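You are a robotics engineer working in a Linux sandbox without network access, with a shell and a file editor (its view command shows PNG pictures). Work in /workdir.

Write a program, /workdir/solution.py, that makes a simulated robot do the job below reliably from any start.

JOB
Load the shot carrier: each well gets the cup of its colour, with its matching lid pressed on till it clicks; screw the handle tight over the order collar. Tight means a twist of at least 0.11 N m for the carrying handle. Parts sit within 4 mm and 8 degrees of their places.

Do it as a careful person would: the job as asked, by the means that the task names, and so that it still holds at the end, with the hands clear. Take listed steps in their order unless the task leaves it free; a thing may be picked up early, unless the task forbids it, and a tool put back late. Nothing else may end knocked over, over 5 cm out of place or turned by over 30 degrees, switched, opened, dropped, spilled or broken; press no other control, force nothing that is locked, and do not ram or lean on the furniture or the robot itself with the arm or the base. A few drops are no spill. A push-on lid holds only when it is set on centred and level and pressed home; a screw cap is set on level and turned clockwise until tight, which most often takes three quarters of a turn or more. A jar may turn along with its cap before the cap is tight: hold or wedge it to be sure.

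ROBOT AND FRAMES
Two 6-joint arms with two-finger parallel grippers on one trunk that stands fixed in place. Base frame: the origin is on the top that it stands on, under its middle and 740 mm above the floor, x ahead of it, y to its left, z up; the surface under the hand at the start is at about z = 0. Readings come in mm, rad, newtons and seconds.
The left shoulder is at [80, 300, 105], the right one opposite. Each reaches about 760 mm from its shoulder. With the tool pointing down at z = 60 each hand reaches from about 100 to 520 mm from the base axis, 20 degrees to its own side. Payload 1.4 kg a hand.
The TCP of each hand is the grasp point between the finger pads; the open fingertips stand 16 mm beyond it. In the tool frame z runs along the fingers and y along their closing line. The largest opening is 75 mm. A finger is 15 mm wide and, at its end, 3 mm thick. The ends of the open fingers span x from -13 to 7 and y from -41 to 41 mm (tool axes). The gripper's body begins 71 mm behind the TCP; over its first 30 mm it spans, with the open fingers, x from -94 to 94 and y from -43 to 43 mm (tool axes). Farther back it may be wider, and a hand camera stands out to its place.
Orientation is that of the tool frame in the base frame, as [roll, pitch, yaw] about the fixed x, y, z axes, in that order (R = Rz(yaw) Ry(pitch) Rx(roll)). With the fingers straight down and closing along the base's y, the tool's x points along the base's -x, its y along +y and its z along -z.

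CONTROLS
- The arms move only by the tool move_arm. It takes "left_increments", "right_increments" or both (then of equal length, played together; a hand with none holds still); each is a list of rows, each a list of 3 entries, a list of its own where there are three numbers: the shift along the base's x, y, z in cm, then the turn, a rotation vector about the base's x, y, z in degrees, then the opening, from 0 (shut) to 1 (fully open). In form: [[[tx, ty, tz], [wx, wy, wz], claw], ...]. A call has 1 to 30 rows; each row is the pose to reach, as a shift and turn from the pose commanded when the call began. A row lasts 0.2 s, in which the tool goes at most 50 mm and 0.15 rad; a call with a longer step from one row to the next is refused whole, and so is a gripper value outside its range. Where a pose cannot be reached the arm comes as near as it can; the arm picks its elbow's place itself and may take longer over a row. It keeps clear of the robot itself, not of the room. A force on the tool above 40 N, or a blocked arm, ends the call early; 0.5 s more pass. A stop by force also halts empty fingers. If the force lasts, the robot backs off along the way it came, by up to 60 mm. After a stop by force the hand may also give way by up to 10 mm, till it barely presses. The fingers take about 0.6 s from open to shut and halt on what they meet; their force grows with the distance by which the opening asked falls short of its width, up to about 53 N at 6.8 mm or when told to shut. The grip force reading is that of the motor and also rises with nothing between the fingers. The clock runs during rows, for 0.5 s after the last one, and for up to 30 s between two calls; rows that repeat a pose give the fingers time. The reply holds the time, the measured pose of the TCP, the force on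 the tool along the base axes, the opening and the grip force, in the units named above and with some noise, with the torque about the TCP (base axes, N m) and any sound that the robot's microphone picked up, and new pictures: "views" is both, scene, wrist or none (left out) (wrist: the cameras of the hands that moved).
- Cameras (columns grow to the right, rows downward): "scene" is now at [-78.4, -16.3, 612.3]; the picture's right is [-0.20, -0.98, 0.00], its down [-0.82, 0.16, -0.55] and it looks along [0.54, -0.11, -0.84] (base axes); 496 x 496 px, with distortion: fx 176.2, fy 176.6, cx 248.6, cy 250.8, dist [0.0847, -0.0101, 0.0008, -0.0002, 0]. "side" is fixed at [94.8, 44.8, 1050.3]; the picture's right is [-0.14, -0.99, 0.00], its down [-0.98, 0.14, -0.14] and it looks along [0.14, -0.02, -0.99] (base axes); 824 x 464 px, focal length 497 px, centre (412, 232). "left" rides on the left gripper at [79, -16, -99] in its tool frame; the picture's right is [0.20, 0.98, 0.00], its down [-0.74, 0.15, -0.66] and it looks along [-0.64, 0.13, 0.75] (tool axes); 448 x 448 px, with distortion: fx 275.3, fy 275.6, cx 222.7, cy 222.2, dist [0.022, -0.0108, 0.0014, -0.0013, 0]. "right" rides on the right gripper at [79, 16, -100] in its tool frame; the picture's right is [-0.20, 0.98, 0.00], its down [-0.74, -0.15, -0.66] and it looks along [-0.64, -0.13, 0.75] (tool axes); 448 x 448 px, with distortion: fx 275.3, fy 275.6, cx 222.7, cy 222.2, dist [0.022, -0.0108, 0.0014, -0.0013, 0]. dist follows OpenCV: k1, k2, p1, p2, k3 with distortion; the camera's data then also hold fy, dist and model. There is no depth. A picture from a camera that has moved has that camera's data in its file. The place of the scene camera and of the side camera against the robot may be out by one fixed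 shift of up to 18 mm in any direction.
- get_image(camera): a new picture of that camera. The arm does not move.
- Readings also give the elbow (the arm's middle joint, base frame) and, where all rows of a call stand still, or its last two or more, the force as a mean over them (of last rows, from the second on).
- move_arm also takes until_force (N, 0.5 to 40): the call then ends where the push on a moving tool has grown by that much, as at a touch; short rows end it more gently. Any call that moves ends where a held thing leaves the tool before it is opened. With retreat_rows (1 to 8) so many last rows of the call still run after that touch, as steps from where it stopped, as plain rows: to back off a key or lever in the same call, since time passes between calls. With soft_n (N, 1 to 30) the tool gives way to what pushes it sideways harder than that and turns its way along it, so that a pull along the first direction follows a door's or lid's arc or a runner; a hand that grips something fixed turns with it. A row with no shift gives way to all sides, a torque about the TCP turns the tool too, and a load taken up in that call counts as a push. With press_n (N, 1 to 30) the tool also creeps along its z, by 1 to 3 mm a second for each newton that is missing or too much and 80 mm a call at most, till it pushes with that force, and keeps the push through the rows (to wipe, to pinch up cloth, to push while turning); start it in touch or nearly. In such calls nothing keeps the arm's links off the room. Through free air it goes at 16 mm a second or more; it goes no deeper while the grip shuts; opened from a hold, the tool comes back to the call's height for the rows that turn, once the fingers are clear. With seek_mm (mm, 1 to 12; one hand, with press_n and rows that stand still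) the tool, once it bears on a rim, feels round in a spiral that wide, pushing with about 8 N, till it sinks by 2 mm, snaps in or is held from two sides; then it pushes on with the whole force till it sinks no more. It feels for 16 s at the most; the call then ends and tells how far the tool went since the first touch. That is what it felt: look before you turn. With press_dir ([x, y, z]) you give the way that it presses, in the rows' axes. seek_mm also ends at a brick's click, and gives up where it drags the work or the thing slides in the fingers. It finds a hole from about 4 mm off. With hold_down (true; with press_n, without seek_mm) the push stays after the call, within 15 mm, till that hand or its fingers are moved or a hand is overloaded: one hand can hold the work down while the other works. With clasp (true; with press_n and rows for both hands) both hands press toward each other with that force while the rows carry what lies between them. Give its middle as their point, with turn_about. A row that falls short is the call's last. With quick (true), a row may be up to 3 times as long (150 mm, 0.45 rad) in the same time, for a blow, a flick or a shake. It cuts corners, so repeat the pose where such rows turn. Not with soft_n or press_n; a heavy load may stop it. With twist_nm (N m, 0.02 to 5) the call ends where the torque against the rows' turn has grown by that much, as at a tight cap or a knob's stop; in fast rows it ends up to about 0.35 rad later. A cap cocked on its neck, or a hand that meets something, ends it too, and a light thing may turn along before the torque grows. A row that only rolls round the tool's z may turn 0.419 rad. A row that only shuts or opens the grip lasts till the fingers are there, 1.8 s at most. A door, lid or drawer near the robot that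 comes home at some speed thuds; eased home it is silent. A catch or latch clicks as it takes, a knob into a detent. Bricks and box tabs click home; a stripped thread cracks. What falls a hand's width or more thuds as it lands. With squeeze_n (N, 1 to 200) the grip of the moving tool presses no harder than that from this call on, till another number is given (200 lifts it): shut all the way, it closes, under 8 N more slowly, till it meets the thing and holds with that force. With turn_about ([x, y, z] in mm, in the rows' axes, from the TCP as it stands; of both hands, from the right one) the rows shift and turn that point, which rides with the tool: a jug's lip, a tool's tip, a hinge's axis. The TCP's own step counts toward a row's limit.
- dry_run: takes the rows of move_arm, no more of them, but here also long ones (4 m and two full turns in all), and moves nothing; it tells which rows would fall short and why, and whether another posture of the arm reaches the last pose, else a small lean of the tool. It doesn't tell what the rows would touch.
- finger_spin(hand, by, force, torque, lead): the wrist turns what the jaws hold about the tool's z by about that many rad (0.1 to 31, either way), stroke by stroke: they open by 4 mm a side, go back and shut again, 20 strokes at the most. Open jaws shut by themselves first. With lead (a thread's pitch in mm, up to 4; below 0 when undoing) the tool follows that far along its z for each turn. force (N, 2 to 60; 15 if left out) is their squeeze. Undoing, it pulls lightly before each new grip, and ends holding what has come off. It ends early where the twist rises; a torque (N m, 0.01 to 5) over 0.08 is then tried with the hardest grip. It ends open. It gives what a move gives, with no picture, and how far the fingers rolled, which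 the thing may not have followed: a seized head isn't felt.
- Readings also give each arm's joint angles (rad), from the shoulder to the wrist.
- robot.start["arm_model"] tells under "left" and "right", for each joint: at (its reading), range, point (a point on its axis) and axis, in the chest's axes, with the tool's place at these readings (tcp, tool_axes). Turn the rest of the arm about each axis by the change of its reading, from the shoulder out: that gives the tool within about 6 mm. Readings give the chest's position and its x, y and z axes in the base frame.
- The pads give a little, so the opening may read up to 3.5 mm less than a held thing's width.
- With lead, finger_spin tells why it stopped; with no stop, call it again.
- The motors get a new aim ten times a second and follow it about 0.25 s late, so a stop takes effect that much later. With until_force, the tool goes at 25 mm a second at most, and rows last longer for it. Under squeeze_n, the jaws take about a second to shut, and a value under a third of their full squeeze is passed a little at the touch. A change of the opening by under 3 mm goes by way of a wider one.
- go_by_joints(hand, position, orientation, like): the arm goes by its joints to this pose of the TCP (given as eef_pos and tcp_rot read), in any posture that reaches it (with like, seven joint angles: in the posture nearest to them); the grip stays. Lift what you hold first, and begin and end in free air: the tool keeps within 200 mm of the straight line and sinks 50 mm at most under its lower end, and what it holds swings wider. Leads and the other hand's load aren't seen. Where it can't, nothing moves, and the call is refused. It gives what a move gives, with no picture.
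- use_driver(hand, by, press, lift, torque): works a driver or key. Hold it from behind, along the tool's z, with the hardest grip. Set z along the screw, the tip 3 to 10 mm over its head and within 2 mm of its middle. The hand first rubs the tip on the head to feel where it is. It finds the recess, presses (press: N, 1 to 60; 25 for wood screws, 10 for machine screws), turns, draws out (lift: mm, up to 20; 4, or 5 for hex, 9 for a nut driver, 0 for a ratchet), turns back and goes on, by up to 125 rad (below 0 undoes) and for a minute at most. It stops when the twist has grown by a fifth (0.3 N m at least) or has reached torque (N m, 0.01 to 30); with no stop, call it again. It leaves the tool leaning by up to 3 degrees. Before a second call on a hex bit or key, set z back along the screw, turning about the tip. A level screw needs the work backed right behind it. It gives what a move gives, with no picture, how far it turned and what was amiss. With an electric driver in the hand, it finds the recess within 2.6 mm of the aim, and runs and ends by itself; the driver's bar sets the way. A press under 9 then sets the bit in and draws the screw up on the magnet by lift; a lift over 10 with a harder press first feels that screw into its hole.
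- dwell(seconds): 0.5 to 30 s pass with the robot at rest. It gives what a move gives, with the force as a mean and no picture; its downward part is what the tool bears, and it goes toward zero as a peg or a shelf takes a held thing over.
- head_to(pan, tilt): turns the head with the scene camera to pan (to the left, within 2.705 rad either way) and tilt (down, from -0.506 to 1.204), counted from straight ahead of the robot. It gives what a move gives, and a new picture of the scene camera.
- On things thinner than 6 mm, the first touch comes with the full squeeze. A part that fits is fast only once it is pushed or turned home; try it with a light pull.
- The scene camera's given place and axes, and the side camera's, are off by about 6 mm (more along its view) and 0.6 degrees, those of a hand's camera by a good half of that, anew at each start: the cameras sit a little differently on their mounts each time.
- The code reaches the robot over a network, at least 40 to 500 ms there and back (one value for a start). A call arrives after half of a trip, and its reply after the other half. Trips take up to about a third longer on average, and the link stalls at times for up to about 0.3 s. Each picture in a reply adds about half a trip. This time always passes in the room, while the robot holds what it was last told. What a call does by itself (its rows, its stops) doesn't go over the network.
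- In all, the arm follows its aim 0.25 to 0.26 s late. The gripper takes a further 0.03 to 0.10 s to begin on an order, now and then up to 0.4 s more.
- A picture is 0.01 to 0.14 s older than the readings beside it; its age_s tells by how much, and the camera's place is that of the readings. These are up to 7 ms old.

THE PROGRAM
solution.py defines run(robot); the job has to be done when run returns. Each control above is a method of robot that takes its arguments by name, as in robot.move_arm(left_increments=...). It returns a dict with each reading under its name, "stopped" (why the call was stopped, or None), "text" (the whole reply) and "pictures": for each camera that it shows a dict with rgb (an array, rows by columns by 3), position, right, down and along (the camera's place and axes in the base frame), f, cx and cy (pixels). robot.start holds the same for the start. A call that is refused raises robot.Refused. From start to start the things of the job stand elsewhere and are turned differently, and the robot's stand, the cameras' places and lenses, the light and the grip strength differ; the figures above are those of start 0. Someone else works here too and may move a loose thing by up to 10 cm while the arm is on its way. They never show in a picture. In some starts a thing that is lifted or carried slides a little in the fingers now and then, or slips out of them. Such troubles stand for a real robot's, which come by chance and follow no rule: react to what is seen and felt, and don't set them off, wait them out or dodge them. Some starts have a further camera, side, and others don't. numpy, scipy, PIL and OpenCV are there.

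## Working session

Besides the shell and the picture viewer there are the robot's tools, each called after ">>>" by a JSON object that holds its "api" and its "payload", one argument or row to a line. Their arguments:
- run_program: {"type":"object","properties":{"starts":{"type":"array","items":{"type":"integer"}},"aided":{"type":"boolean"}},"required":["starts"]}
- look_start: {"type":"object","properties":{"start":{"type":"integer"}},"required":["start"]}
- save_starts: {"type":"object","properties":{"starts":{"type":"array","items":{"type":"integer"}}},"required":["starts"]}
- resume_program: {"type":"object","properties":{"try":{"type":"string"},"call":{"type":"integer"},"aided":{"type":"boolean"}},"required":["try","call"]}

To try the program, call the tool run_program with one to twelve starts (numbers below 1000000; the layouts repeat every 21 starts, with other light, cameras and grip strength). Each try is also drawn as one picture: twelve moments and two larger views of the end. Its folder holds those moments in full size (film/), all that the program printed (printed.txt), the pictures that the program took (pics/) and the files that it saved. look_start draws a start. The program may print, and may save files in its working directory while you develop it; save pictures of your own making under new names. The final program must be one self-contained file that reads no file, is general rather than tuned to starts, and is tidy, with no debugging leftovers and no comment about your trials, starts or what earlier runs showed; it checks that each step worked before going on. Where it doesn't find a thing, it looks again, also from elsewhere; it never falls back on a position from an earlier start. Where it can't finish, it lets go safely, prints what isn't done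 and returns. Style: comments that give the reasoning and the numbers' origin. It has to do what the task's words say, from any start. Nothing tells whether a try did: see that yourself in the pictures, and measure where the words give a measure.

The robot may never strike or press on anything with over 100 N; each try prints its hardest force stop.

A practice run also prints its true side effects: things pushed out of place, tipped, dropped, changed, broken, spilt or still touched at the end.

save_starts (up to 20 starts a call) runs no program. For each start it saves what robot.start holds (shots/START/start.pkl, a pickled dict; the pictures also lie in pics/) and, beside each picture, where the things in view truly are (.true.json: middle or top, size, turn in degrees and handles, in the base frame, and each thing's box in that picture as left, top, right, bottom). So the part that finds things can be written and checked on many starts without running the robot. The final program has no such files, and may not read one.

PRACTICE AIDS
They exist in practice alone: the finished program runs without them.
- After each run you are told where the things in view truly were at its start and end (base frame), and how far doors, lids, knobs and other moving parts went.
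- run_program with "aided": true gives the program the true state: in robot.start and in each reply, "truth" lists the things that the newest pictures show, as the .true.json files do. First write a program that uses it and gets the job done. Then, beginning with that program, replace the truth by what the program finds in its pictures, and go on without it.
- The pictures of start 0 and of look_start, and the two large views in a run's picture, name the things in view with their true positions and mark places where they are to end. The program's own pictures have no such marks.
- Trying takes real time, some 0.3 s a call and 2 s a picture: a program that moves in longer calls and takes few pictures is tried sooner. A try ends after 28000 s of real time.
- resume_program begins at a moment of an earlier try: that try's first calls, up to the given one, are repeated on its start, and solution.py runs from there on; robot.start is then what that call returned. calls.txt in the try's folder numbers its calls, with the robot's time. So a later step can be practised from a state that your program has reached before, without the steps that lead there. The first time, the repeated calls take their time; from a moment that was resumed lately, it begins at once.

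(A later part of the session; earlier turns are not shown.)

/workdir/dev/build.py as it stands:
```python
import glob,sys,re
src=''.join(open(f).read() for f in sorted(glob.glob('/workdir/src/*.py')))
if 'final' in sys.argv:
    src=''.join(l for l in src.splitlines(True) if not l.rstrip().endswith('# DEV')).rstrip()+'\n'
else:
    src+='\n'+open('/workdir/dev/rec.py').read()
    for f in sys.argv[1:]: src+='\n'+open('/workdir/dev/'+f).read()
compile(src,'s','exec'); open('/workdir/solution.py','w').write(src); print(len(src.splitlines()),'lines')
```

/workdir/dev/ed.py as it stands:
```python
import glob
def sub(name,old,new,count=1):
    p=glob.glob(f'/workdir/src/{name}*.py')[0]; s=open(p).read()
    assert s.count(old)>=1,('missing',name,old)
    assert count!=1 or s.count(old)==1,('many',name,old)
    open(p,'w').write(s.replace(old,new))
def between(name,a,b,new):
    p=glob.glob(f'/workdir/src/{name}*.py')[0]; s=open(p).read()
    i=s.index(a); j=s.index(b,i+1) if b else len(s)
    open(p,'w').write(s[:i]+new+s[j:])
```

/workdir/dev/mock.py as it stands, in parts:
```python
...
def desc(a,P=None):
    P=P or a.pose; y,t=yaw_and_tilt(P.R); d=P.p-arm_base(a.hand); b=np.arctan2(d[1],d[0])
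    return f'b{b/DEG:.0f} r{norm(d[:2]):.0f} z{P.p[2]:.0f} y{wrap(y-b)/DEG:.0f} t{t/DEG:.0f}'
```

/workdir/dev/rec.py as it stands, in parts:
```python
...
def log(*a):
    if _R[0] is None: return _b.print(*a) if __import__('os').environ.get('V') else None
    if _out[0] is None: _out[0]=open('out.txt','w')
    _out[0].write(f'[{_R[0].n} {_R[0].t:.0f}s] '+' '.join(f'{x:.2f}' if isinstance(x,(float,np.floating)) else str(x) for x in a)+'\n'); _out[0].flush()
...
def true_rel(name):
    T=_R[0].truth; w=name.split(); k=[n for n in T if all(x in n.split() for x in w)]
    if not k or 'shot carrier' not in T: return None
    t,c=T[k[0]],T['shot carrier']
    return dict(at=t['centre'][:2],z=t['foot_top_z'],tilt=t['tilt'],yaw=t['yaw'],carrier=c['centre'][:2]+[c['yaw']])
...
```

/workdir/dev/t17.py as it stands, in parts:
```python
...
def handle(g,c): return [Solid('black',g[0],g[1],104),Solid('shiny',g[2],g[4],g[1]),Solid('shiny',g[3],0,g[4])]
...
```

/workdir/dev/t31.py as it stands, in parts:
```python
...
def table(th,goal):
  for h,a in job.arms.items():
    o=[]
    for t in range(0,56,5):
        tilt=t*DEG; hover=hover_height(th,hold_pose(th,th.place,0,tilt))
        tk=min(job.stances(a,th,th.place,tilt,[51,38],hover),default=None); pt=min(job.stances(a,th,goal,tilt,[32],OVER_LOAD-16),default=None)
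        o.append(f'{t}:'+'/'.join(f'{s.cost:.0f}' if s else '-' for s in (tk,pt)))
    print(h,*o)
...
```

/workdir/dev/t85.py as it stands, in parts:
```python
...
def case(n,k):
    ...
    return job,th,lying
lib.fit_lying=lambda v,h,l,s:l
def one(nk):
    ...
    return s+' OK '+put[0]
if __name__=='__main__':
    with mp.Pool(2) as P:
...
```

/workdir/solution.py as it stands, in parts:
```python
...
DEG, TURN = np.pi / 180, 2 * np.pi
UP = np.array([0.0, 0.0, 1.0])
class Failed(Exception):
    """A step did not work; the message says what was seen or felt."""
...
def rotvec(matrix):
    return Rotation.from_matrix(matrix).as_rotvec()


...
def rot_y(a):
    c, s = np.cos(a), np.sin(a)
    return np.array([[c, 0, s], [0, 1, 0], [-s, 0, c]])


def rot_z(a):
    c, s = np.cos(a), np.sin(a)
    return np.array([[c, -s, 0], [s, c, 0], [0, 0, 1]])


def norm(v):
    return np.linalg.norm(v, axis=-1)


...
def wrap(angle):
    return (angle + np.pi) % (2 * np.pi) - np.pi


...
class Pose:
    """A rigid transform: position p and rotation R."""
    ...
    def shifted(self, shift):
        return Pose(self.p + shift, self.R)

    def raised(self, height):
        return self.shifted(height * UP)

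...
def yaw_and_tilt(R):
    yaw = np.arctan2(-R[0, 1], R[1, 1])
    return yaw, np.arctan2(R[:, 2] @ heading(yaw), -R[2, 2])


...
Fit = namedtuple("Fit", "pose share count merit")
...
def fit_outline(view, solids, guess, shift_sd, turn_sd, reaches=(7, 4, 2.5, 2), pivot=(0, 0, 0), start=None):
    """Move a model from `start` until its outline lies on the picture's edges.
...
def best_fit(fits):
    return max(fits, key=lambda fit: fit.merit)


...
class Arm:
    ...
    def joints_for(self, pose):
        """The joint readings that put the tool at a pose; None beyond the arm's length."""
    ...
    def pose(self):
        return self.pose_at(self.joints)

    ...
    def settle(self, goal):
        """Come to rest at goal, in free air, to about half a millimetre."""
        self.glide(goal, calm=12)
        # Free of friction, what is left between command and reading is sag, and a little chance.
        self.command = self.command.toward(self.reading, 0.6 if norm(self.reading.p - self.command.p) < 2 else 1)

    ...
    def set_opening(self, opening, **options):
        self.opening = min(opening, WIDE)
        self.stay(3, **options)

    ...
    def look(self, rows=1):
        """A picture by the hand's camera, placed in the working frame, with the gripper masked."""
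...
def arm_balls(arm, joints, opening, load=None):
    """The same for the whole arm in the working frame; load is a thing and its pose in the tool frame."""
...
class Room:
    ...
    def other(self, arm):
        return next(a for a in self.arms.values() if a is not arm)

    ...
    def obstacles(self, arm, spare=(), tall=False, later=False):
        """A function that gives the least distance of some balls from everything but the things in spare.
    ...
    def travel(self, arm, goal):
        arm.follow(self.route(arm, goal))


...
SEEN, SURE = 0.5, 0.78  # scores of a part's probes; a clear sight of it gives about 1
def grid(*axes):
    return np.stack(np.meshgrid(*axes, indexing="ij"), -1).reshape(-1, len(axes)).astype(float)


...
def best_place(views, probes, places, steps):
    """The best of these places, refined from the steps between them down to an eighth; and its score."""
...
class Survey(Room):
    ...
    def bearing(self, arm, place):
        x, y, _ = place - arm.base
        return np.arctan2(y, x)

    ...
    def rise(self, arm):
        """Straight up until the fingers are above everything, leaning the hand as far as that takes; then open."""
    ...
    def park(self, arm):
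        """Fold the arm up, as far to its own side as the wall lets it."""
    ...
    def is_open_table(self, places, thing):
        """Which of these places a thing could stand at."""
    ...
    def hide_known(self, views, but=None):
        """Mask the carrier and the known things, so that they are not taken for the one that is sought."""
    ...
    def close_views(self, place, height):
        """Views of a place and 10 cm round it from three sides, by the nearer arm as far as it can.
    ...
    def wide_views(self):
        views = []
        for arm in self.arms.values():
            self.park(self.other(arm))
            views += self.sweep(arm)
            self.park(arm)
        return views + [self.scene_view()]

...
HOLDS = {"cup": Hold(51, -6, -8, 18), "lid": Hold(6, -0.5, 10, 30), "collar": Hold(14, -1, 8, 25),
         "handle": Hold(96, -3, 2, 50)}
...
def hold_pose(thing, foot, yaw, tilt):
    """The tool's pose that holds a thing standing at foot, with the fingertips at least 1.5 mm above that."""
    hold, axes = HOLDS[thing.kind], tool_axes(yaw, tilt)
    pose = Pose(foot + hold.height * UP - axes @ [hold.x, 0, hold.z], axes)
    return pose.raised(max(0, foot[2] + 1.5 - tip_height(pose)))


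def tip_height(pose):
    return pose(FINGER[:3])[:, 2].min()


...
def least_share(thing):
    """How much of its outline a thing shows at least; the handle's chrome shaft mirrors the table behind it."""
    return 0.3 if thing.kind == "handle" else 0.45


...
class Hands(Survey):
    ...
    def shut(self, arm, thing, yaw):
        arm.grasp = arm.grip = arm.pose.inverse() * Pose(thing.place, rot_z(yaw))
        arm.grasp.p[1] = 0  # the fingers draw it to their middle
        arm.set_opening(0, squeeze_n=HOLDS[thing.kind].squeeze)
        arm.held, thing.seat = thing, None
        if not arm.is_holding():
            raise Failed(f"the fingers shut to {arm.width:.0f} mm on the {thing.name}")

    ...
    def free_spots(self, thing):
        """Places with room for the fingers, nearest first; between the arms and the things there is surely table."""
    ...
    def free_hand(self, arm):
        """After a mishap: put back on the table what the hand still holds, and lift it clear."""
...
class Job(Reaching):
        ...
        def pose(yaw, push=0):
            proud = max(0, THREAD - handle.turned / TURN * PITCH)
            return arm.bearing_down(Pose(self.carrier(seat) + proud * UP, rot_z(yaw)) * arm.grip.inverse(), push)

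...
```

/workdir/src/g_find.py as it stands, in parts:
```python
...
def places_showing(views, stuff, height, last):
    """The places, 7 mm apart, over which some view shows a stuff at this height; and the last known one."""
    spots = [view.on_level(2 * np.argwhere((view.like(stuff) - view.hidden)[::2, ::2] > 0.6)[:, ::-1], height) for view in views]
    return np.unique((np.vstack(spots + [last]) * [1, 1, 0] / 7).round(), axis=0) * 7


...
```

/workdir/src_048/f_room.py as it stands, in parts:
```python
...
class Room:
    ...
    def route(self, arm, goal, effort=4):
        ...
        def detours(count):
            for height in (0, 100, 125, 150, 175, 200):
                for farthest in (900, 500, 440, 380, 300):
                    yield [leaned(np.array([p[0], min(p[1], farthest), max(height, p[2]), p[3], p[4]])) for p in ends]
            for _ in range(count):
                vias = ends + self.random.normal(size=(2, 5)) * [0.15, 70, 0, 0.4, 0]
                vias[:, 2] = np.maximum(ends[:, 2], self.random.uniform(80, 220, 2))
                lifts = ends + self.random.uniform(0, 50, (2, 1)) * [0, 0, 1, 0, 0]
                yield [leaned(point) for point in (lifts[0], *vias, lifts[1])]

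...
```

```bash
cd /workdir/dev; cat > tp <<'EOF'
#!/bin/bash
./o $1 "settle|screw|carrier|line up|snap" | awk '/==/{p=0;print} /TOPPLED/{p=1} p' | cut -c1-${2:-140}
EOF
chmod +x tp; ./tp 50 | grep -Ev "locate|grasp miss|lowered"; cp ../runs/048_start3012/solution.py ../solution.py
```

```text
== /workdir/runs/050_start3006/out.txt
== /workdir/runs/050_start3010/out.txt
[278 769s] TOPPLED
[278 769s] FAILED test topple
[289 801s] seek handle 0 3 [224. -55. 0.] 0.39 T[1 16 -11] t86
[309 848s] seek wide [570. -171. 0.] 0.42 T[-345 132 -11] t86
[315 866s] seek handle 12 3 [536. -29. 0.] 0.60 T[-311 -10 -11] t86
[315 866s] seek wide [212. -556. 0.] 0.55 T[13 517 -11] t86
[322 890s] seek handle 15 3 [272. -605. 0.] 0.47 T[-47 566 -11] t86
[322 890s] seek wide [227. -967. 0.] 0.53 T[-2 928 -11] t86
[328 909s] seek handle 18 3 [91. -1022. 0.] 0.16 T[134 983 -11] t86
[328 909s] seek wide [519. -807. 0.] 0.49 T[-294 769 -11] t86
[355 983s] find lying 123372 [238.44 3.94 1.23] 1.07 {at: [208, -35], z: [-11, 38], tilt: 86, yaw: -22
[362 1010s] find lying 10404 [238. 3.94 1.23] 1.08 {at: [208, -35], z: [-11, 38], tilt: 86, yaw: -22
[362 1010s] FAILED no arm can take the handle where it lies
[368 1028s] seek handle 0 3 [224. -54. 0.] 0.39 T[1 15 -11] t86
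[388 1074s] seek wide [14. -474. 0.] 0.55 T[211 435 -11] t86
[393 1091s] seek handle 12 2 [-6. -337. 0.] 0.14 T[231 299 -11] t86
[393 1091s] seek wide [211. -556. 0.] 0.53 T[14 518 -11] t86
[400 1115s] seek handle 14 3 [269. -604. 0.] 0.46 T[-44 565 -11] t86
[400 1115s] seek wide [216. -967. 0.] 0.54 T[9 929 -11] t86
[407 1137s] seek handle 17 3 [350. -946. 0.] 0.05 T[-125 907 -11] t86
[407 1137s] seek wide [515. -139. 0.] 0.52 T[-290 100 -11] t86
[434 1211s] find lying 124272 [238.44 3.5 1.23] 1.07 {at: [208, -35], z: [-11, 38], tilt: 86, yaw: -22
[441 1237s] find lying 9540 [238.44 4.81 1.23] 1.08 {at: [208, -35], z: [-11, 38], tilt: 86, yaw: -22
[441 1237s] FAILED no arm can take the handle where it lies
[447 1255s] seek handle 0 3 [178. -35. 0.] 0.36 T[47 -3 -11] t86
[467 1301s] seek wide [210. -556. 0.] 0.55 T[15 518 -11] t86
[473 1318s] seek handle 12 3 [268. -604. 0.] 0.47 T[-43 566 -11] t86
[473 1318s] seek wide [215. -968. 0.] 0.54 T[10 929 -11] t86
[480 1340s] seek handle 15 3 [336. -941. 0.] 0.03 T[-111 902 -11] t86
[480 1340s] seek wide [196. 64. 0.] 0.50 T[29 -103 -11] t86
[487 1366s] seek handle 18 3 [180. 25. 0.] 0.41 T[45 -64 -11] t86
[487 1366s] seek wide [12. -472. 0.] 0.49 T[213 433 -11] t86
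[516 1444s] find lying 126000 [237.56 3.06 1.24] 1.06 {at: [208, -35], z: [-11, 38], tilt: 86, yaw: -22
[523 1472s] find lying 10080 [238.44 4.81 1.23] 1.08 {at: [208, -35], z: [-11, 38], tilt: 86, yaw: -22
[523 1472s] FAILED no arm can take the handle where it lies
[529 1489s] seek handle 0 3 [178. -36. 0.] 0.36 T[47 -3 -11] t86
[549 1536s] seek wide [14. -471. 0.] 0.55 T[211 432 -11] t86
[554 1552s] seek handle 12 2 [-14. -367. 0.] 0.10 T[239 328 -11] t86
[554 1552s] seek wide [568. -172. 0.] 0.41 T[-343 133 -11] t86
[562 1582s] seek handle 14 3 [536. -28. 0.] 0.63 T[-311 -10 -11] t86
[562 1582s] seek wide [211. -557. 0.] 0.54 T[14 518 -11] t86
[569 1606s] seek handle 17 3 [270. -605. 0.] 0.47 T[-45 566 -11] t86
[569 1606s] seek wide [217. -963. 0.] 0.55 T[8 925 -11] t86
[596 1680s] find lying 124164 [237.56 3.06 1.24] 1.07 {at: [208, -35], z: [-11, 38], tilt: 86, yaw: -22
[603 1707s] find lying 9396 [238. 2.62 1.22] 1.07 {at: [208, -35], z: [-11, 38], tilt: 86, yaw: -22
[603 1707s] FAILED no arm can take the handle where it lies
[609 1725s] seek handle 0 3 [224. -54. 0.] 0.39 T[1 15 -11] t86
[629 1772s] seek wide [212. -557. 0.] 0.54 T[13 518 -11] t86
[635 1789s] seek handle 12 3 [270. -604. 0.] 0.47 T[-45 565 -11] t86
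[635 1789s] seek wide [220. -971. 0.] 0.54 T[4 932 -11] t86
[641 1807s] seek handle 15 3 [89. -1025. 0.] 0.17 T[136 986 -11] t86
[641 1807s] seek wide [516. -142. 0.] 0.51 T[-291 103 -11] t86
[648 1831s] seek handle 18 3 [577. -149. 0.] 0.42 T[-352 110 -11] t86
[648 1831s] seek wide [196. 64. 0.] 0.49 T[29 -103 -11] t86
[675 1899s] find lying 121320 [238. 3.06 1.24] 1.06 {at: [208, -35], z: [-11, 38], tilt: 86, yaw: -22
[682 1927s] find lying 9792 [238.44 3.06 1.22] 1.07 {at: [208, -35], z: [-11, 38], tilt: 86, yaw: -22
[682 1927s] FAILED no arm can take the handle where it lies
[688 1944s] seek handle 0 3 [178. -36. 0.] 0.36 T[47 -3 -11] t86
[708 1990s] seek wide [419. 1096. 0.] 0.44 T[-194 -1135 -11] t86
[708 1990s] seek handle 12 0 [413. 1092. 0.] 0.00 T[-188 -1131 -11] t86
[708 1990s] seek wide [212. -556. 0.] 0.54 T[13 517 -11] t86
[714 2009s] seek handle 12 3 [271. -604. 0.] 0.47 T[-46 565 -11] t86
[714 2009s] seek wide [220. -967. 0.] 0.54 T[5 928 -11] t86
[721 2031s] seek handle 15 3 [332. -882. 0.] 0.04 T[-107 843 -11] t86
[721 2031s] seek wide [196. 64. 0.] 0.49 T[29 -103 -11] t86
[748 2104s] find lying 122616 [238.44 3.06 1.23] 1.07 {at: [208, -35], z: [-11, 38], tilt: 86, yaw: -22
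[755 2132s] find lying 9540 [238.44 4.81 1.23] 1.08 {at: [208, -35], z: [-11, 38], tilt: 86, yaw: -22
[755 2132s] FAILED no arm can take the handle where it lies
[755 2132s] STOPPED the handle could not be loaded
== /workdir/runs/050_start3015/out.txt
[240 636s] TOPPLED
[240 636s] FAILED test topple
[250 666s] seek handle 0 3 [159. 135. 0.] 0.42 T[0 -41 -11] t86
[269 705s] seek wide [220. -582. 0.] 0.56 T[-62 676 -11] t86
[275 723s] seek handle 12 3 [178. -653. 0.] 0.47 T[-19 747 -11] t86
[275 723s] seek wide [31. -482. 0.] 0.61 T[128 576 -11] t86
[279 736s] seek handle 15 2 [80. -609. 0.] 0.25 T[79 703 -11] t86
[279 736s] seek wide [232. -990. 0.] 0.56 T[-73 1084 -11] t86
[286 756s] seek handle 17 3 [366. -971. 0.] 0.18 T[-207 1065 -11] t86
[286 756s] seek wide [425. -581. 0.] 0.53 T[-266 674 -11] t86
[312 822s] find lying 69984 [112.44 90.12 3.2 ] 1.03 {at: [155, 86], z: [-11, 38], tilt: 86, yaw: 91
[318 845s] find lying 8208 [116.38 89.69 3.21] 1.09 {at: [155, 86], z: [-11, 38], tilt: 86, yaw: 91
[318 845s] righting 14.40 right [180. -65.]
[324 871s] lying 0.76 130 [2.26 0.35 -0.85] [-0. 0. -0.64]
[326 876s] lying 0.77 126 [-0.1 0.23 0.1 ] [-0. 0. -0.34]
[328 881s] lying 0.70 105 [-0.73 -1.04 0.51] [-0. 0. 0.68]
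[329 883s] gripped 30.80 46.70
[336 908s] let go handle T[4 1 3] t0
[338 911s] plan handle 12.69 right 15.00 71.92 56.00 98.38
[347 941s] gripped 30.80 49.90
[349 943s] grip handle 30.80 0.76 143 [-1.2 0.2 0.3] [-0.2 -0.8 0. ] T[1 0 0] t1
[353 951s] TOPPLED
[353 951s] FAILED test topple
[363 981s] seek handle 0 3 [180. 100. 0.] 0.36 T[-16 -24 -11] t86
[382 1020s] seek wide [221. -582. 0.] 0.56 T[-57 658 -11] t86
[388 1038s] seek handle 12 3 [217. -654. 0.] 0.46 T[-53 730 -11] t86
[388 1038s] seek wide [32. -481. 0.] 0.61 T[132 557 -11] t86
[392 1050s] seek handle 15 2 [80. -609. 0.] 0.27 T[84 685 -11] t86
[392 1050s] seek wide [231. -992. 0.] 0.58 T[-67 1068 -11] t86
[399 1071s] seek handle 17 3 [364. -968. 0.] 0.14 T[-200 1044 -11] t86
[399 1071s] seek wide [424. -581. 0.] 0.53 T[-260 656 -11] t86
[425 1135s] find lying 64656 [186.81 44.19 5.41] 1.09 {at: [160, 68], z: [-11, 38], tilt: 86, yaw: 47
[432 1159s] find lying 8100 [190.31 39.81 5.4 ] 1.08 {at: [160, 68], z: [-11, 38], tilt: 86, yaw: 47
[432 1159s] righting 25.13 left [-0. 80.]
[435 1170s] lying 0.62 81 [-2.56 5.04 0.56] [0. 0. 0.05]
[437 1175s] lying 0.69 114 [-0.74 -0.1 -0.2 ] [0. 0. -0.21]
[439 1180s] lying 0.68 124 [0.03 -0.02 0.59] [-0. -0. -0.08]
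[440 1182s] gripped 30.80 47.70
[447 1211s] let go handle T[6 5 0] t0
[449 1214s] plan handle 12.69 right 15.00 80.72 56.00 98.38
[460 1253s] gripped 30.80 47.20
[462 1256s] grip handle 30.80 0.84 158 [-0.6 -0.6 -0. ] [0. -0.6 -0. ] T[1 1 -1] t1
[466 1264s] TOPPLED
[466 1264s] FAILED test topple
[476 1294s] seek handle 0 3 [83. 140. 0.] 0.36 T[54 -28 -11] t86
[495 1334s] seek wide [162. -382. 0.] 0.67 T[-26 494 -11] t86
[503 1357s] seek handle 12 3 [285. -410. 0.] 0.40 T[-148 521 -11] t86
[503 1357s] seek wide [25. -490. 0.] 0.49 T[112 601 -11] t86
[510 1384s] seek handle 15 2 [68. -623. 0.] 0.28 T[69 734 -11] t86
[510 1384s] seek wide [416. 71. 0.] 0.43 T[-279 40 -11] t86
[518 1415s] seek handle 17 3 [476. -20. 0.] 0.32 T[-339 132 -11] t86
[518 1415s] seek wide [658. 788. 0.] 0.42 T[-521 -677 -11] t86
[544 1478s] find lying 67176 [112.44 149.19 2.08] 1.07 {at: [133, 104], z: [-11, 38], tilt: 86, yaw: 31
[550 1499s] find lying 4968 [114.19 143.94 2.09] 1.09 {at: [133, 104], z: [-11, 38], tilt: 86, yaw: 31
[550 1499s] FAILED no arm can take the handle where it lies
[556 1517s] seek handle 0 3 [84. 140. 0.] 0.37 T[53 -28 -11] t86
[575 1557s] seek wide [164. -382. 0.] 0.65 T[-27 494 -11] t86
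[583 1580s] seek handle 12 3 [287. -403. 0.] 0.39 T[-150 515 -11] t86
[583 1580s] seek wide [25. -490. 0.] 0.50 T[111 601 -11] t86
[590 1608s] seek handle 15 2 [68. -622. 0.] 0.29 T[69 733 -11] t86
[590 1608s] seek wide [665. 754. 0.] 0.45 T[-528 -642 -11] t86
[598 1634s] seek handle 17 3 [658. 609. 0.] 0.08 T[-521 -498 -11] t86
[598 1634s] seek wide [411. 66. 0.] 0.44 T[-274 46 -11] t86
[624 1701s] find lying 67896 [112.88 148.75 2.08] 1.07 {at: [133, 104], z: [-11, 38], tilt: 86, yaw: 31
[630 1723s] find lying 4968 [112. 147.88 2.09] 1.09 {at: [133, 104], z: [-11, 38], tilt: 86, yaw: 31
[630 1723s] FAILED no arm can take the handle where it lies
[636 1741s] seek handle 0 3 [83. 140. 0.] 0.36 T[54 -28 -11] t86
[655 1780s] seek wide [161. -382. 0.] 0.61 T[-24 493 -11] t86
[663 1804s] seek handle 12 3 [283. -406. 0.] 0.40 T[-146 518 -11] t86
[663 1804s] seek wide [13. -540. 0.] 0.46 T[124 652 -11] t86
[670 1831s] seek handle 15 2 [117. -637. 0.] 0.37 T[20 749 -11] t86
[670 1831s] seek wide [366. -745. 0.] 0.45 T[-229 856 -11] t86
[677 1856s] seek handle 17 3 [348. -643. 0.] 0.29 T[-211 755 -11] t86
[677 1856s] seek wide [411. 66. 0.] 0.45 T[-274 46 -11] t86
[703 1922s] find lying 68292 [112.44 149.19 2.08] 1.07 {at: [133, 104], z: [-11, 38], tilt: 86, yaw: 31
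[709 1944s] find lying 4788 [113.75 145.25 2.08] 1.09 {at: [133, 104], z: [-11, 38], tilt: 86, yaw: 31
[709 1944s] FAILED no arm can take the handle where it lies
[715 1962s] seek handle 0 3 [84. 140. 0.] 0.36 T[53 -28 -11] t86
[734 2001s] seek wide [163. -382. 0.] 0.65 T[-26 494 -11] t86
[742 2025s] seek handle 12 3 [288. -406. 0.] 0.42 T[-152 517 -11] t86
[742 2025s] seek wide [26. -490. 0.] 0.51 T[111 601 -11] t86
[749 2052s] seek handle 15 2 [69. -622. 0.] 0.28 T[68 734 -11] t86
[749 2052s] seek wide [663. 753. 0.] 0.43 T[-526 -641 -11] t86
[757 2079s] seek handle 17 3 [656. 609. 0.] 0.08 T[-519 -498 -11] t86
[757 2079s] seek wide [413. 66. 0.] 0.43 T[-277 45 -11] t86
[783 2146s] find lying 67752 [112.88 149.19 2.07] 1.07 {at: [133, 104], z: [-11, 38], tilt: 86, yaw: 31
[789 2168s] find lying 4896 [113.31 147. 2.07] 1.08 {at: [133, 104], z: [-11, 38], tilt: 86, yaw: 31
[789 2168s] FAILED no arm can take the handle where it lies
[789 2168s] STOPPED the handle could not be loaded
== /workdir/runs/050_start3021/out.txt
[308 931s] TOPPLED
[308 931s] FAILED test topple
[319 963s] seek handle 0 3 [339. -33. 0.] 0.37 T[-4 51 -11] t86
[339 1014s] seek wide [355. 898. 0.] 0.47 T[-20 -880 -11] t86
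[345 1032s] seek handle 12 3 [321. 771. 0.] 0.29 T[14 -753 -11] t86
[345 1032s] seek wide [32. 462. 0.] 0.56 T[303 -444 -11] t86
[350 1050s] seek handle 15 2 [7. 588. 0.] 0.26 T[328 -571 -11] t86
[350 1050s] seek wide [253. 651. 0.] 0.53 T[82 -633 -11] t86
[356 1070s] seek handle 17 3 [304. 728. 0.] 0.32 T[30 -710 -11] t86
[356 1070s] seek wide [28. -439. 0.] 0.52 T[307 457 -11] t86
[384 1150s] find lying 112716 [336. 59.06 1.44] 1.06 {at: [312, 20], z: [-11, 38], tilt: 86, yaw: 1
[390 1175s] find lying 18972 [339.06 55.56 1.44] 1.09 {at: [312, 20], z: [-11, 38], tilt: 86, yaw: 1
[390 1175s] righting 2.31 left [-0. 70.]
[394 1194s] lying 0.74 145 [-0.23 2.95 0.42] [0. -0. -0.89]
[396 1199s] lying 0.69 128 [0.3 -0.08 0.35] [0. -0. -0.04]
[398 1204s] lying 0.68 126 [-0.03 0.62 -0.38] [0. -0. 0.04]
[399 1206s] gripped 30.80 52.00
[406 1236s] let go handle T[1 2 0] t0
[408 1240s] plan handle 12.69 left 15.00 -54.24 56.00 43.51
[416 1262s] gripped 30.80 51.70
[418 1265s] grip handle 30.80 0.75 139 [-0.9 -0. -0.2] [0.2 -0.7 -0. ] T[2 0 1] t0
[422 1274s] TOPPLED
[422 1274s] FAILED test topple
[433 1306s] seek handle 0 3 [274. -108. 0.] 0.34 T[10 68 -11] t86
[453 1358s] seek wide [31. 458. 0.] 0.56 T[253 -499 -11] t86
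[458 1375s] seek handle 12 2 [-1. 585. 0.] 0.26 T[285 -625 -11] t86
[458 1375s] seek wide [29. -439. 0.] 0.50 T[255 398 -11] t86
[463 1402s] seek handle 14 1 [154. -375. 0.] 0.48 T[131 335 -11] t86
[463 1402s] seek wide [154. -375. 0.] 0.49 T[131 335 -11] t86
[470 1432s] seek handle 15 2 [197. -317. 0.] 0.55 T[87 276 -11] t86
[470 1432s] seek wide [350. 893. 0.] 0.49 T[-66 -933 -11] t86
[499 1517s] find lying 115992 [245.88 -62.12 3.71] 1.01 {at: [261, -38], z: [-11, 38], tilt: 86, yaw: -60
[506 1546s] find lying 13500 [243.69 -61.25 3.71] 1.09 {at: [261, -38], z: [-11, 38], tilt: 86, yaw: -60
[506 1546s] righting 60.77 right [180. -65.]
[509 1554s] lying 0.80 138 [1.77 0.17 -3.65] [-0. 0. -0.65]
[511 1559s] lying 0.76 126 [0.36 -0.5 0.45] [-0. 0. 0.21]
[513 1564s] lying 0.74 113 [-0.47 0.27 0.24] [-0. 0. -0.03]
[514 1567s] gripped 30.80 52.10
[522 1598s] let go handle T[7 -1 4] t0
[524 1602s] plan handle 12.69 left 15.00 -51.10 56.00 43.51
[533 1637s] gripped 30.80 52.00
[535 1640s] grip handle 30.80 0.82 150 [-0.4 -0.5 -0.3] [0.4 -0.6 -0.1] T[2 0 1] t0
[539 1648s] TOPPLED
[539 1648s] FAILED test topple
[547 1667s] seek handle 0 3 [319. -9. 0.] 0.35 T[36 1 -11] t86
[566 1710s] seek wide [327. -16. 0.] 0.43 T[28 8 -11] t86
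[573 1732s] seek handle 12 3 [336. -60. 0.] 0.34 T[19 52 -11] t86
[573 1732s] seek wide [36. 458. 0.] 0.56 T[319 -466 -11] t86
[578 1755s] seek handle 15 2 [0. 442. 0.] 0.25 T[355 -450 -11] t86
[578 1755s] seek wide [28. -440. 0.] 0.54 T[327 432 -11] t86
[583 1782s] seek handle 17 1 [153. -375. 0.] 0.53 T[202 367 -11] t86
[583 1782s] seek wide [153. -376. 0.] 0.53 T[202 368 -11] t86
[608 1845s] find lying 103392 [391.12 -21.88 5.97] 1.06 {at: [332, -6], z: [-11, 38], tilt: 86, yaw: -116
[614 1871s] find lying 19260 [394.19 -22.31 5.98] 1.09 {at: [332, -6], z: [-11, 38], tilt: 86, yaw: -116
[614 1871s] righting 15.27 right [-0. 80.]
[619 1894s] lying 0.63 109 [-4.78 2.37 0.68] [0. 0. 0.25]
[621 1899s] lying 0.68 111 [0.08 -0.47 0.15] [0. 0. -0.12]
[623 1904s] lying 0.63 115 [-0.52 0.29 -0.94] [-0. -0. 0.44]
[624 1906s] gripped 30.80 52.00
[632 1934s] let go handle T[7 4 2] t0
[634 1937s] plan handle 12.69 left 15.00 -54.60 56.00 43.51
[643 1968s] gripped 30.80 51.80
[645 1971s] grip handle 30.80 0.78 143 [0.4 -1.1 -0.9] [0.6 -0.4 -0.2] T[2 -1 1] t0
[648 1981s] grip handle 30.80 0.81 150 [-0.1 0.9 0.4] [-0.5 0.2 0.1] T[0 0 2] t0
[650 1986s] grip handle 30.80 0.84 155 [0.2 -0.2 -0.2] [0.1 0. -0. ] T[0 0 2] t0
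[805 2321s] let go handle T[0 -1 1] t0
[806 2323s] seated? handle 0.74 123 0.30 T[0 0 2] t0
[806 2323s] DONE
```

```bash
cd /workdir/dev; cat > ../src/i_topple.py <<'EOF'
# ---------------------------------------------------------------------------- a toppled handle

# A handle that lies with its knob over the origin and its foot toward -x.  The knob stands out 5.3 mm
# farther than the foot, 90 mm from it, so the axis slopes by 3.4 degrees.
KNOB = HOLDS["handle"].height * UP
LYING = Pose(16 * UP, rot_y(86.6 * DEG)) * Pose(-KNOB)
# Holds on the knob, as the hand's yaw and tilt from the handle.  It is too light to swing down between
# the pads, so the hand has to turn it upright: from leaning a little backward till it is nearly level, or
# from leaning forward to leaning backward.  The plain holds only serve to lay it down elsewhere.
RIGHTING_HOLDS = np.r_[grid([0], [60, 70, 75, 80]), grid([180], [-65, -60, -55, -50, -45])] * DEG
PLAIN_HOLDS = np.r_[grid([0], [90, 100, 110, 120, 130]), grid([180], [-110, -100, -90, -80, -70])] * DEG


def fit_lying(view, handle, lying, span):
    """Fit a lying handle whose knob is within about `span` of where it was."""
    return best_fit(fit_outline(view, handle.solids, lying, (span, span, 2), np.array([0, 0, span]) * DEG, pivot=KNOB,
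                                start=lying.shifted(shift)) for shift in grid(*[[-span / 2, 0, span / 2]] * 2, [0]))


def knob_pose(lying, hold):
    """The tool's pose that has this hold on a lying handle, with the fingertips at least 2 mm above the table."""
    return (lying * hold).raised(max(0, 2 - tip_height(lying * hold)))


class Righting(Reaching):
    """Stands the handle up again, which may topple where it slips out of the fingers."""

    def find_lying(self, views, handle):
        """A black knob at the end of a shaft, with bare table on both sides of them: its pose, or None."""
        probes = [(LYING(grid([-8, 0, 8], [-10, 0, 10], [94, 100])), "black", 0.7),
                  (LYING(grid([0], [-3, 0, 3], np.arange(5, 85, 8))), "table", -0.7),
                  (LYING(grid([0], [-28, 28], np.arange(0, 110, 10))), "table", 0.5)]
        places = places_showing(self.hide_known(views, handle), "black", LYING(KNOB)[2], handle.place)
        places = places[self.is_open_table(places, handle)]
        places = (places[:, None] + grid([0], [0], np.arange(0, 360, 10) * DEG)).reshape(-1, 3)
        place, score = best_place(views, probes, places, (7, 7, 10 * DEG)) if len(places) else (None, 0)
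        log("find lying", len(places), place, score, true_rel("handle"))  # DEV
        self.lying_score = score  # DEV
        return Pose([*place[:2], 0], rot_z(place[2])) * LYING if score > SURE else None

    def room_for(self, arm, lying, hold):
        """The room that an arm has with this hold on a lying handle; 0.01 rad to a joint's limit count as 1 mm."""
        gap = self.obstacles(arm, later=True)
        path = [arm.joints_for(knob_pose(lying, hold).raised(height)) for height in (0, 40)]
        margin = 100 * min(map(joint_margin, path))
        return min(margin, *(gap(arm_balls(arm, joints, 56)) for joints in path)) if margin > 2 else 0

    def best_hold(self, handle, lying, angles):
        holds = [hold_pose(handle, np.zeros(3), yaw, tilt) for yaw, tilt in angles]
        return max(((self.room_for(arm, lying, hold), arm, hold) for arm in self.arms.values() for hold in holds),
                   key=lambda choice: choice[0])

    def pick_lying(self, arm, handle, lying, hold):
        log("pick lying", arm.hand, np.array(yaw_and_tilt(hold.R)) / DEG)  # DEV
        self.park(self.other(arm))
        self.travel(arm, knob_pose(lying, hold).raised(40))
        arm.opening = 56
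        for height, span in ((40, 10), (32, 3), (0, 3)):
            arm.settle(knob_pose(lying, hold).raised(height))
            fit = fit_lying(arm.look(), handle, lying, span)
            log("lying", fit.share, fit.count, fit.pose(KNOB) - lying(KNOB), rotvec(fit.pose.R @ lying.R.T)[2] / DEG)  # DEV
            if fit.share < least_share(handle) or fit.count < 25:
                raise Failed("the handle does not lie where it was")
            lying = fit.pose
        self.shut(arm, handle, lying * Pose(R=rot_z(yaw_and_tilt(hold.R)[0])))
        self.rise(arm)

    def lay_elsewhere(self, handle, lying):
        """Lay the handle where an arm has room to stand it up; returns how it then lies."""
        room, arm, hold = self.best_hold(handle, lying, PLAIN_HOLDS)
        gap = self.obstacles(arm, later=True)
        for spot, yaw in itertools.product(self.free_spots(handle), np.arange(0, 360, 30) * DEG) if room > 1 else ():
            there = Pose(spot, rot_z(yaw)) * LYING
            if (gap(np.c_[there(np.linspace(0, KNOB, 20)), [handle.radius] * 20]) > 15 and self.room_for(arm, there, hold) > 10
                    and self.best_hold(handle, there, RIGHTING_HOLDS)[0] > 15):
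                self.pick_lying(arm, handle, lying, hold)
                self.travel(arm, knob_pose(there, hold).raised(40))
                arm.settle(knob_pose(there, hold))
                arm.set_opening(56)
                arm.held, handle.place = None, spot
                self.rise(arm)
                return there
        raise Failed("no arm can take the handle where it lies")

    def stand_up(self, handle, lying):
        self.things.pop(handle.name, None)  # the room's map holds upright things only
        if self.best_hold(handle, lying, RIGHTING_HOLDS)[0] < 4:
            lying = self.lay_elsewhere(handle, lying)
        _, arm, hold = self.best_hold(handle, lying, RIGHTING_HOLDS)
        self.pick_lying(arm, handle, lying, hold)
        self.things[handle.name] = handle
        self.free_hand(arm)

    def seek(self, thing):
        """Look for a thing; a handle that a second, close look also shows lying is stood up."""
        lying = thing.kind == "handle" and self.find_lying(self.close_views(thing.place, 32) + self.wide_views(), thing)
        lying = lying and self.find_lying(self.close_views(lying(KNOB / 2), 32), thing)
        if lying:
            self.stand_up(thing, lying)
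        else:
            super().seek(thing)


EOF
python3 - <<'EOF'
s=open('t85.py').read()
i=s.index('lib.fit_lying'); j=s.index("if __name__")
s=s[:i]+'''lib.fit_lying=lambda v,h,l,s:Fit(l,1,99,1)
def one(nk):
    job,th,lying=case(*nk); w=job.best_hold(th,lying,RIGHTING_HOLDS); p=job.best_hold(th,lying,PLAIN_HOLDS); k=lying(KNOB); a=np.arctan2(*lying.R[1::-1,2]); th.place=k*[1,1,0]
    s=f'{nk} '+' '.join(f'{h[0]} r{norm((k-A.base)[:2]):.0f} a{wrap(a-job.bearing(A,k))/DEG:.0f}' for h,A in job.arms.items())
    s+=f' | {w[0]:.0f} {w[1].hand} {np.array(yaw_and_tilt(w[2].R))/DEG} plain {p[0]:.0f}'; t=time.time()
    put=[]; g=job.ground
    job.ground=lambda arm,goal:(put.append(desc(arm,goal)),g(arm,goal))
    try: job.stand_up(th,lying)
    except Failed as e: return s+' FAIL '+str(e)
    return s+' OK '+put[0]+' %.0fs'%(time.time()-t)
'''+s[j:]
open('t85.py','w').write(s)
EOF
python3 build.py; time python3 t85.py 8 > ../out/t85.txt; grep -c OK ../out/t85.txt; grep -v "OK.* [0-4]s" ../out/t85.txt | cut -c1-150| head -84; cat lib.py | head -30;  cp ../runs/048_start3012/solution.py ../solution.py
```

```text
2081 lines
100
(0, 0) l r608 a63 r r342 a-9 | 0 left [-0. 60.] plain 0 FAIL no arm can take the handle where it lies
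(1, 0) l r363 a-172 r r239 a15 | 3 left [180. -65.] plain 8 FAIL no arm can take the handle where it lies
(2, 0) l r486 a-96 r r141 a124 | 2 right [180. -65.] plain 22 FAIL no arm can take the handle where it lies
(8, 0) l r496 a1 r r121 a-145 | 0 left [-0. 60.] plain 0 FAIL no arm can take the handle where it lies
(10, 0) l r531 a110 r r552 a42 | 3 left [180. -45.] plain 5 FAIL no arm can take the handle where it lies
(11, 0) l r566 a118 r r503 a50 | 0 left [-0. 60.] plain 27 FAIL no arm can take the handle where it lies
(16, 0) l r415 a71 r r403 a-24 | 0 left [-0. 60.] plain 0 FAIL no arm can take the handle where it lies
(17, 0) l r774 a19 r r466 a-32 | 0 left [-0. 60.] plain 38 FAIL no arm can take the handle where it lies
(19, 0) l r785 a32 r r507 a-17 | 0 left [-0. 60.] plain 31 FAIL no arm can take the handle where it lies
(20, 0) l r420 a-79 r r503 a-159 | 4 left [-0. 80.] plain 38 FAIL no arm can take the handle where it lies
(0, 1) l r657 a41 r r332 a-24 | 3 right [-0. 70.] plain 4 FAIL no arm can take the handle where it lies
(1, 1) l r551 a19 r r203 a-75 | 0 left [-0. 60.] plain 15 FAIL no arm can take the handle where it lies
(4, 1) l r418 a75 r r465 a-10 | 0 left [-0. 60.] plain 0 FAIL no arm can take the handle where it lies
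(11, 1) l r626 a-114 r r376 a178 | 0 left [-0. 60.] plain 0 FAIL no arm can take the handle where it lies
(10, 1) l r516 a140 r r538 a70 | 9 left [180. -45.] plain 0 FAIL no free way for the left arm to [481.  32. 125.]
(14, 1) l r615 a-55 r r295 a-128 | 2 right [180. -45.] plain 2 FAIL no arm can take the handle where it lies
(17, 1) l r722 a107 r r455 a51 | 0 left [-0. 60.] plain 36 FAIL no arm can take the handle where it lies
(0, 2) l r591 a95 r r292 a17 | 0 left [-0. 60.] plain 31 FAIL no arm can take the handle where it lies
(1, 2) l r358 a-128 r r242 a48 | 0 left [-0. 75.] plain 9 FAIL no arm can take the handle where it lies
(2, 2) l r438 a112 r r329 a10 | 1 left [180. -50.] plain 0 FAIL no arm can take the handle where it lies
(3, 2) l r254 a-118 r r346 a59 | 0 right [180. -65.] plain 0 FAIL no arm can take the handle where it lies
(6, 2) l r463 a-23 r r435 a-107 | 12 right [180. -55.] plain 11 FAIL no free way for the right arm to [361.  88. 125.]
(11, 2) l r557 a153 r r439 a79 | 3 left [180. -45.] plain 7 FAIL no arm can take the handle where it lies
(12, 2) l r379 a-20 r r359 a-129 | 0 left [-0. 60.] plain 16 FAIL no arm can take the handle where it lies
(18, 2) l r453 a107 r r513 a30 | 0 right [-0. 60.] plain 35 FAIL no arm can take the handle where it lies
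(19, 2) l r731 a69 r r488 a14 | 0 left [-0. 60.] plain 31 FAIL no arm can take the handle where it lies
(20, 2) l r466 a48 r r649 a-15 | 0 left [-0. 60.] plain 29 FAIL no arm can take the handle where it lies
(1, 3) l r413 a103 r r371 a3 | 0 right [-0. 60.] plain 0 FAIL no arm can take the handle where it lies
(6, 3) l r476 a-40 r r464 a-120 | 29 right [180. -55.] plain 22 FAIL no free way for the right arm to [391.  88. 125.]
(11, 3) l r579 a106 r r490 a38 | 0 left [-0. 60.] plain 16 FAIL no arm can take the handle where it lies
(13, 3) l r513 a-65 r r210 a-170 | 0 left [-0. 60.] plain 31 FAIL no arm can take the handle where it lies
(14, 3) l r646 a33 r r473 a-29 | 0 left [-0. 60.] plain 32 FAIL no arm can take the handle where it lies
(17, 3) l r817 a-10 r r438 a-56 | 3 right [-0. 80.] plain 42 FAIL no arm can take the handle where it lies
(1, 4) l r393 a-127 r r214 a35 | 0 left [-0. 75.] plain 2 FAIL no arm can take the handle where it lies
(2, 4) l r557 a-45 r r139 a-146 | 0 left [-0. 60.] plain 13 FAIL no arm can take the handle where it lies
(8, 4) l r295 a-170 r r309 a23 | 0 left [-0. 60.] plain 0 FAIL no arm can take the handle where it lies
(14, 4) l r625 a-54 r r304 a-125 | 0 left [-0. 60.] plain 0 FAIL no arm can take the handle where it lies
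(11, 4) l r530 a122 r r472 a49 | 10 left [180. -50.] plain 16 FAIL no free way for the left arm to [421. -58. 125.]
(15, 4) l r712 a-97 r r404 a-155 | 23 right [180. -65.] plain 23 FAIL no free way for the right arm to [ 509. -243.  125.]
(17, 4) l r527 a147 r r359 a65 | 22 left [180. -50.] plain 21 FAIL no free way for the left arm to [361. -88. 125.]
(19, 4) l r747 a48 r r502 a-6 | 0 left [-0. 60.] plain 26 FAIL no arm can take the handle where it lies
(20, 4) l r394 a-98 r r481 a176 | 1 left [-0. 80.] plain 18 FAIL no arm can take the handle where it lies
(0, 5) l r473 a167 r r272 a63 | 22 left [180. -60.] plain 22 FAIL no free way for the left arm to [ 267. -150.  125.]
(7, 5) l r543 a-55 r r166 a-157 | 0 left [-0. 60.] plain 23 FAIL no arm can take the handle where it lies
(6, 5) l r503 a-17 r r473 a-93 | 9 right [180. -65.] plain 21 FAIL no free way for the right arm to [391.  58. 125.]
(9, 5) l r487 a-51 r r406 a-135 | 59 right [180. -65.] plain 52 FAIL no free way for the right arm to [391.  28. 125.]
(10, 5) l r634 a-51 r r477 a-114 | 16 right [180. -65.] plain 14 FAIL no free way for the right arm to [480. -93. 125.]
(12, 5) l r421 a36 r r415 a-55 | 0 left [-0. 60.] plain 0 FAIL no arm can take the handle where it lies
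(11, 5) l r521 a138 r r454 a62 | 26 left [180. -50.] plain 14 FAIL no free way for the left arm to [421. -58. 125.]
(15, 5) l r776 a31 r r567 a-20 | 0 left [-0. 60.] plain 0 FAIL no arm can take the handle where it lies
(17, 5) l r830 a38 r r511 a-8 | 0 left [-0. 60.] plain 32 FAIL no arm can take the handle where it lies
(6, 6) l r464 a-62 r r398 a-150 | 0 left [-0. 60.] plain 0 FAIL no arm can take the handle where it lies
(8, 6) l r338 a157 r r265 a-12 | 0 left [-0. 60.] plain 0 FAIL no arm can take the handle where it lies
(11, 6) l r706 a-71 r r440 a-129 | 47 right [180. -60.] plain 35 FAIL no free way for the right arm to [ 540. -183.  125.]
(13, 6) l r450 a163 r r238 a45 | 51 left [180. -60.] plain 62 FAIL no free way for the left arm to [ 212. -178.  125.]
(16, 6) l r459 a39 r r346 a-56 | 0 left [-0. 60.] plain 6 FAIL no arm can take the handle where it lies
(17, 6) l r851 a-12 r r481 a-55 | 0 left [-0. 60.] plain 34 FAIL no arm can take the handle where it lies
(18, 6) l r616 a80 r r439 a13 | 0 left [-0. 60.] plain 22 FAIL no arm can take the handle where it lies
(19, 6) l r620 a101 r r476 a36 | 0 left [-0. 60.] plain 14 FAIL no arm can take the handle where it lies
(20, 6) l r509 a-18 r r648 a-80 | 0 left [-0. 60.] plain 0 FAIL no arm can take the handle where it lies
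(2, 7) l r576 a-47 r r155 a-139 | 0 left [-0. 60.] plain 20 FAIL no arm can take the handle where it lies
(4, 7) l r506 a-22 r r337 a-110 | 0 left [-0. 60.] plain 0 FAIL no arm can take the handle where it lies
(11, 7) l r740 a42 r r567 a-10 | 0 left [-0. 60.] plain 16 FAIL no arm can take the handle where it lies
(16, 7) l r454 a-37 r r195 a-168 | 0 left [-0. 60.] plain 42 FAIL no arm can take the handle where it lies
(17, 7) l r693 a108 r r444 a49 | 0 left [-0. 60.] plain 37 FAIL no arm can take the handle where it lies
(18, 7) l r534 a23 r r480 a-50 | 0 left [-0. 60.] plain 36 FAIL no arm can take the handle where it lies
(19, 7) l r763 a6 r r476 a-45 | 0 left [-0. 60.] plain 36 FAIL no arm can take the handle where it lies
(20, 7) l r522 a-26 r r518 a-97 | 0 left [-0. 60.] plain 21 FAIL no arm can take the handle where it lies
import glob
_src=''.join(open(f).read() for f in sorted(glob.glob('/workdir/src/*.py')))
exec(compile(_src,'src','exec'))
import sys; sys.path.insert(0,'/workdir/dev')
from util import load,pics,lab,crop,montage,truth,start,rundir
import pickle
def overlay(view,solids,pose,half=None,out=400,text='',edges=True):
    pts,px,n,st=outline(view,solids,pose)
    if len(px)==0: return lab(np.zeros((out,out,3),np.uint8),text)
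    c=(px.max(0)+px.min(0))/2; half=half or max(20,(px.max(0)-px.min(0)).max()/2+10)
    im=crop(view.rgb.clip(0,255).astype(np.uint8),c[0],c[1],half,out)
    e,f=find_edges(view,px,n,st,2)
    for P,col in (((e[f],(255,0,255)),) if edges else ())+((px,(0,255,255)),):
        for x,y in (P-c+half)*out/(2*half): cv2.circle(im,(int(round(x)),int(round(y))),1,col,-1)
    return lab(im[::-1,::-1].copy(),text)
def kindof(name):
    w=name.split()
    return (w[2],w[0]) if len(w)==3 else (w[-1],None)
class Fake:
    def __init__(s,start): s.start=start
    def get_image(s,camera): return s.r
def fakeview(arm,reply):
    arm.robot.r=reply; return arm.look()
def showmask(v):
    im=v.rgb.clip(0,255).astype(np.uint8); cs,_=cv2.findContours((v.hidden>0.5).astype(np.uint8),cv2.RETR_LIST,cv2.CHAIN_APPROX_NONE); cv2.drawContours(im,cs,-1,(0,255,255),1); return im[::-1,::-1].copy()
exec(open('/workdir/dev/rec.py').read())
def _un(x):
    if isinstance(x,tuple):
        if x[0]=='Pose': return Pose(x[1],x[2])
        if x[0]=='Solid': return Solid(*x[1])
real	1m23.266s
user	2m41.051s
sys	0m0.886s
```

```bash
cd /workdir/dev; cat > e12.py <<'EOF'
from ed import *
sub('i_t','''        gap = self.obstacles(arm, later=True)
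        for spot, yaw in itertools.product(self.free_spots(handle), np.arange(0, 360, 30) * DEG) if room > 1 else ():
''','''        spots = self.free_spots(handle)
        for spot, yaw in itertools.product(spots, np.arange(0, 360, 30) * DEG) if room > 1 else ():
''')
sub('i_t','gap(np.c_[there(np.linspace(0, KNOB, 20)), [handle.radius] * 20]) > 15','norm(spots - there.p).min() < 22')
sub('f','''                lifts = ends +''','''                vias[:, 4] = np.maximum(ends[:, 4], self.random.uniform(-0.7, 0.2))  # leaning back, it reaches little
                lifts = ends +''')
EOF
python3 e12.py; time python3 t85.py 8 > ../out/t85.txt; grep -c OK ../out/t85.txt; grep -v "OK.* [0-9]s" ../out/t85.txt | cut -c1-150| head -84
```

```text
148
(0, 0) l r608 a63 r r342 a-9 | 0 left [-0. 60.] plain 0 FAIL no arm can take the handle where it lies
(8, 0) l r496 a1 r r121 a-145 | 0 left [-0. 60.] plain 0 FAIL no arm can take the handle where it lies
(16, 0) l r415 a71 r r403 a-24 | 0 left [-0. 60.] plain 0 FAIL no arm can take the handle where it lies
(4, 1) l r418 a75 r r465 a-10 | 0 left [-0. 60.] plain 0 FAIL no arm can take the handle where it lies
(11, 1) l r626 a-114 r r376 a178 | 0 left [-0. 60.] plain 0 FAIL no arm can take the handle where it lies
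(2, 2) l r438 a112 r r329 a10 | 1 left [180. -50.] plain 0 FAIL no arm can take the handle where it lies
(3, 2) l r254 a-118 r r346 a59 | 0 right [180. -65.] plain 0 FAIL no arm can take the handle where it lies
(6, 2) l r463 a-23 r r435 a-107 | 12 right [180. -55.] plain 11 FAIL no free way for the right arm to [361.  88. 125.]
(1, 3) l r413 a103 r r371 a3 | 0 right [-0. 60.] plain 0 FAIL no arm can take the handle where it lies
(1, 4) l r393 a-127 r r214 a35 | 0 left [-0. 75.] plain 2 FAIL no free way for the left arm to [ 14. -89.  59.]
(8, 4) l r295 a-170 r r309 a23 | 0 left [-0. 60.] plain 0 FAIL no arm can take the handle where it lies
(14, 4) l r625 a-54 r r304 a-125 | 0 left [-0. 60.] plain 0 FAIL no arm can take the handle where it lies
(11, 4) l r530 a122 r r472 a49 | 10 left [180. -50.] plain 16 FAIL no free way for the left arm to [421. -58. 125.]
(12, 5) l r421 a36 r r415 a-55 | 0 left [-0. 60.] plain 0 FAIL no arm can take the handle where it lies
(15, 5) l r776 a31 r r567 a-20 | 0 left [-0. 60.] plain 0 FAIL no arm can take the handle where it lies
(6, 6) l r464 a-62 r r398 a-150 | 0 left [-0. 60.] plain 0 FAIL no arm can take the handle where it lies
(8, 6) l r338 a157 r r265 a-12 | 0 left [-0. 60.] plain 0 FAIL no arm can take the handle where it lies
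(20, 6) l r509 a-18 r r648 a-80 | 0 left [-0. 60.] plain 0 FAIL no arm can take the handle where it lies
(19, 6) l r620 a101 r r476 a36 | 0 left [-0. 60.] plain 14 FAIL no free way for the left arm to [ 297. -150.  125.]
(4, 7) l r506 a-22 r r337 a-110 | 0 left [-0. 60.] plain 0 FAIL no arm can take the handle where it lies
real	1m33.231s
user	3m0.197s
sys	0m0.847s
```

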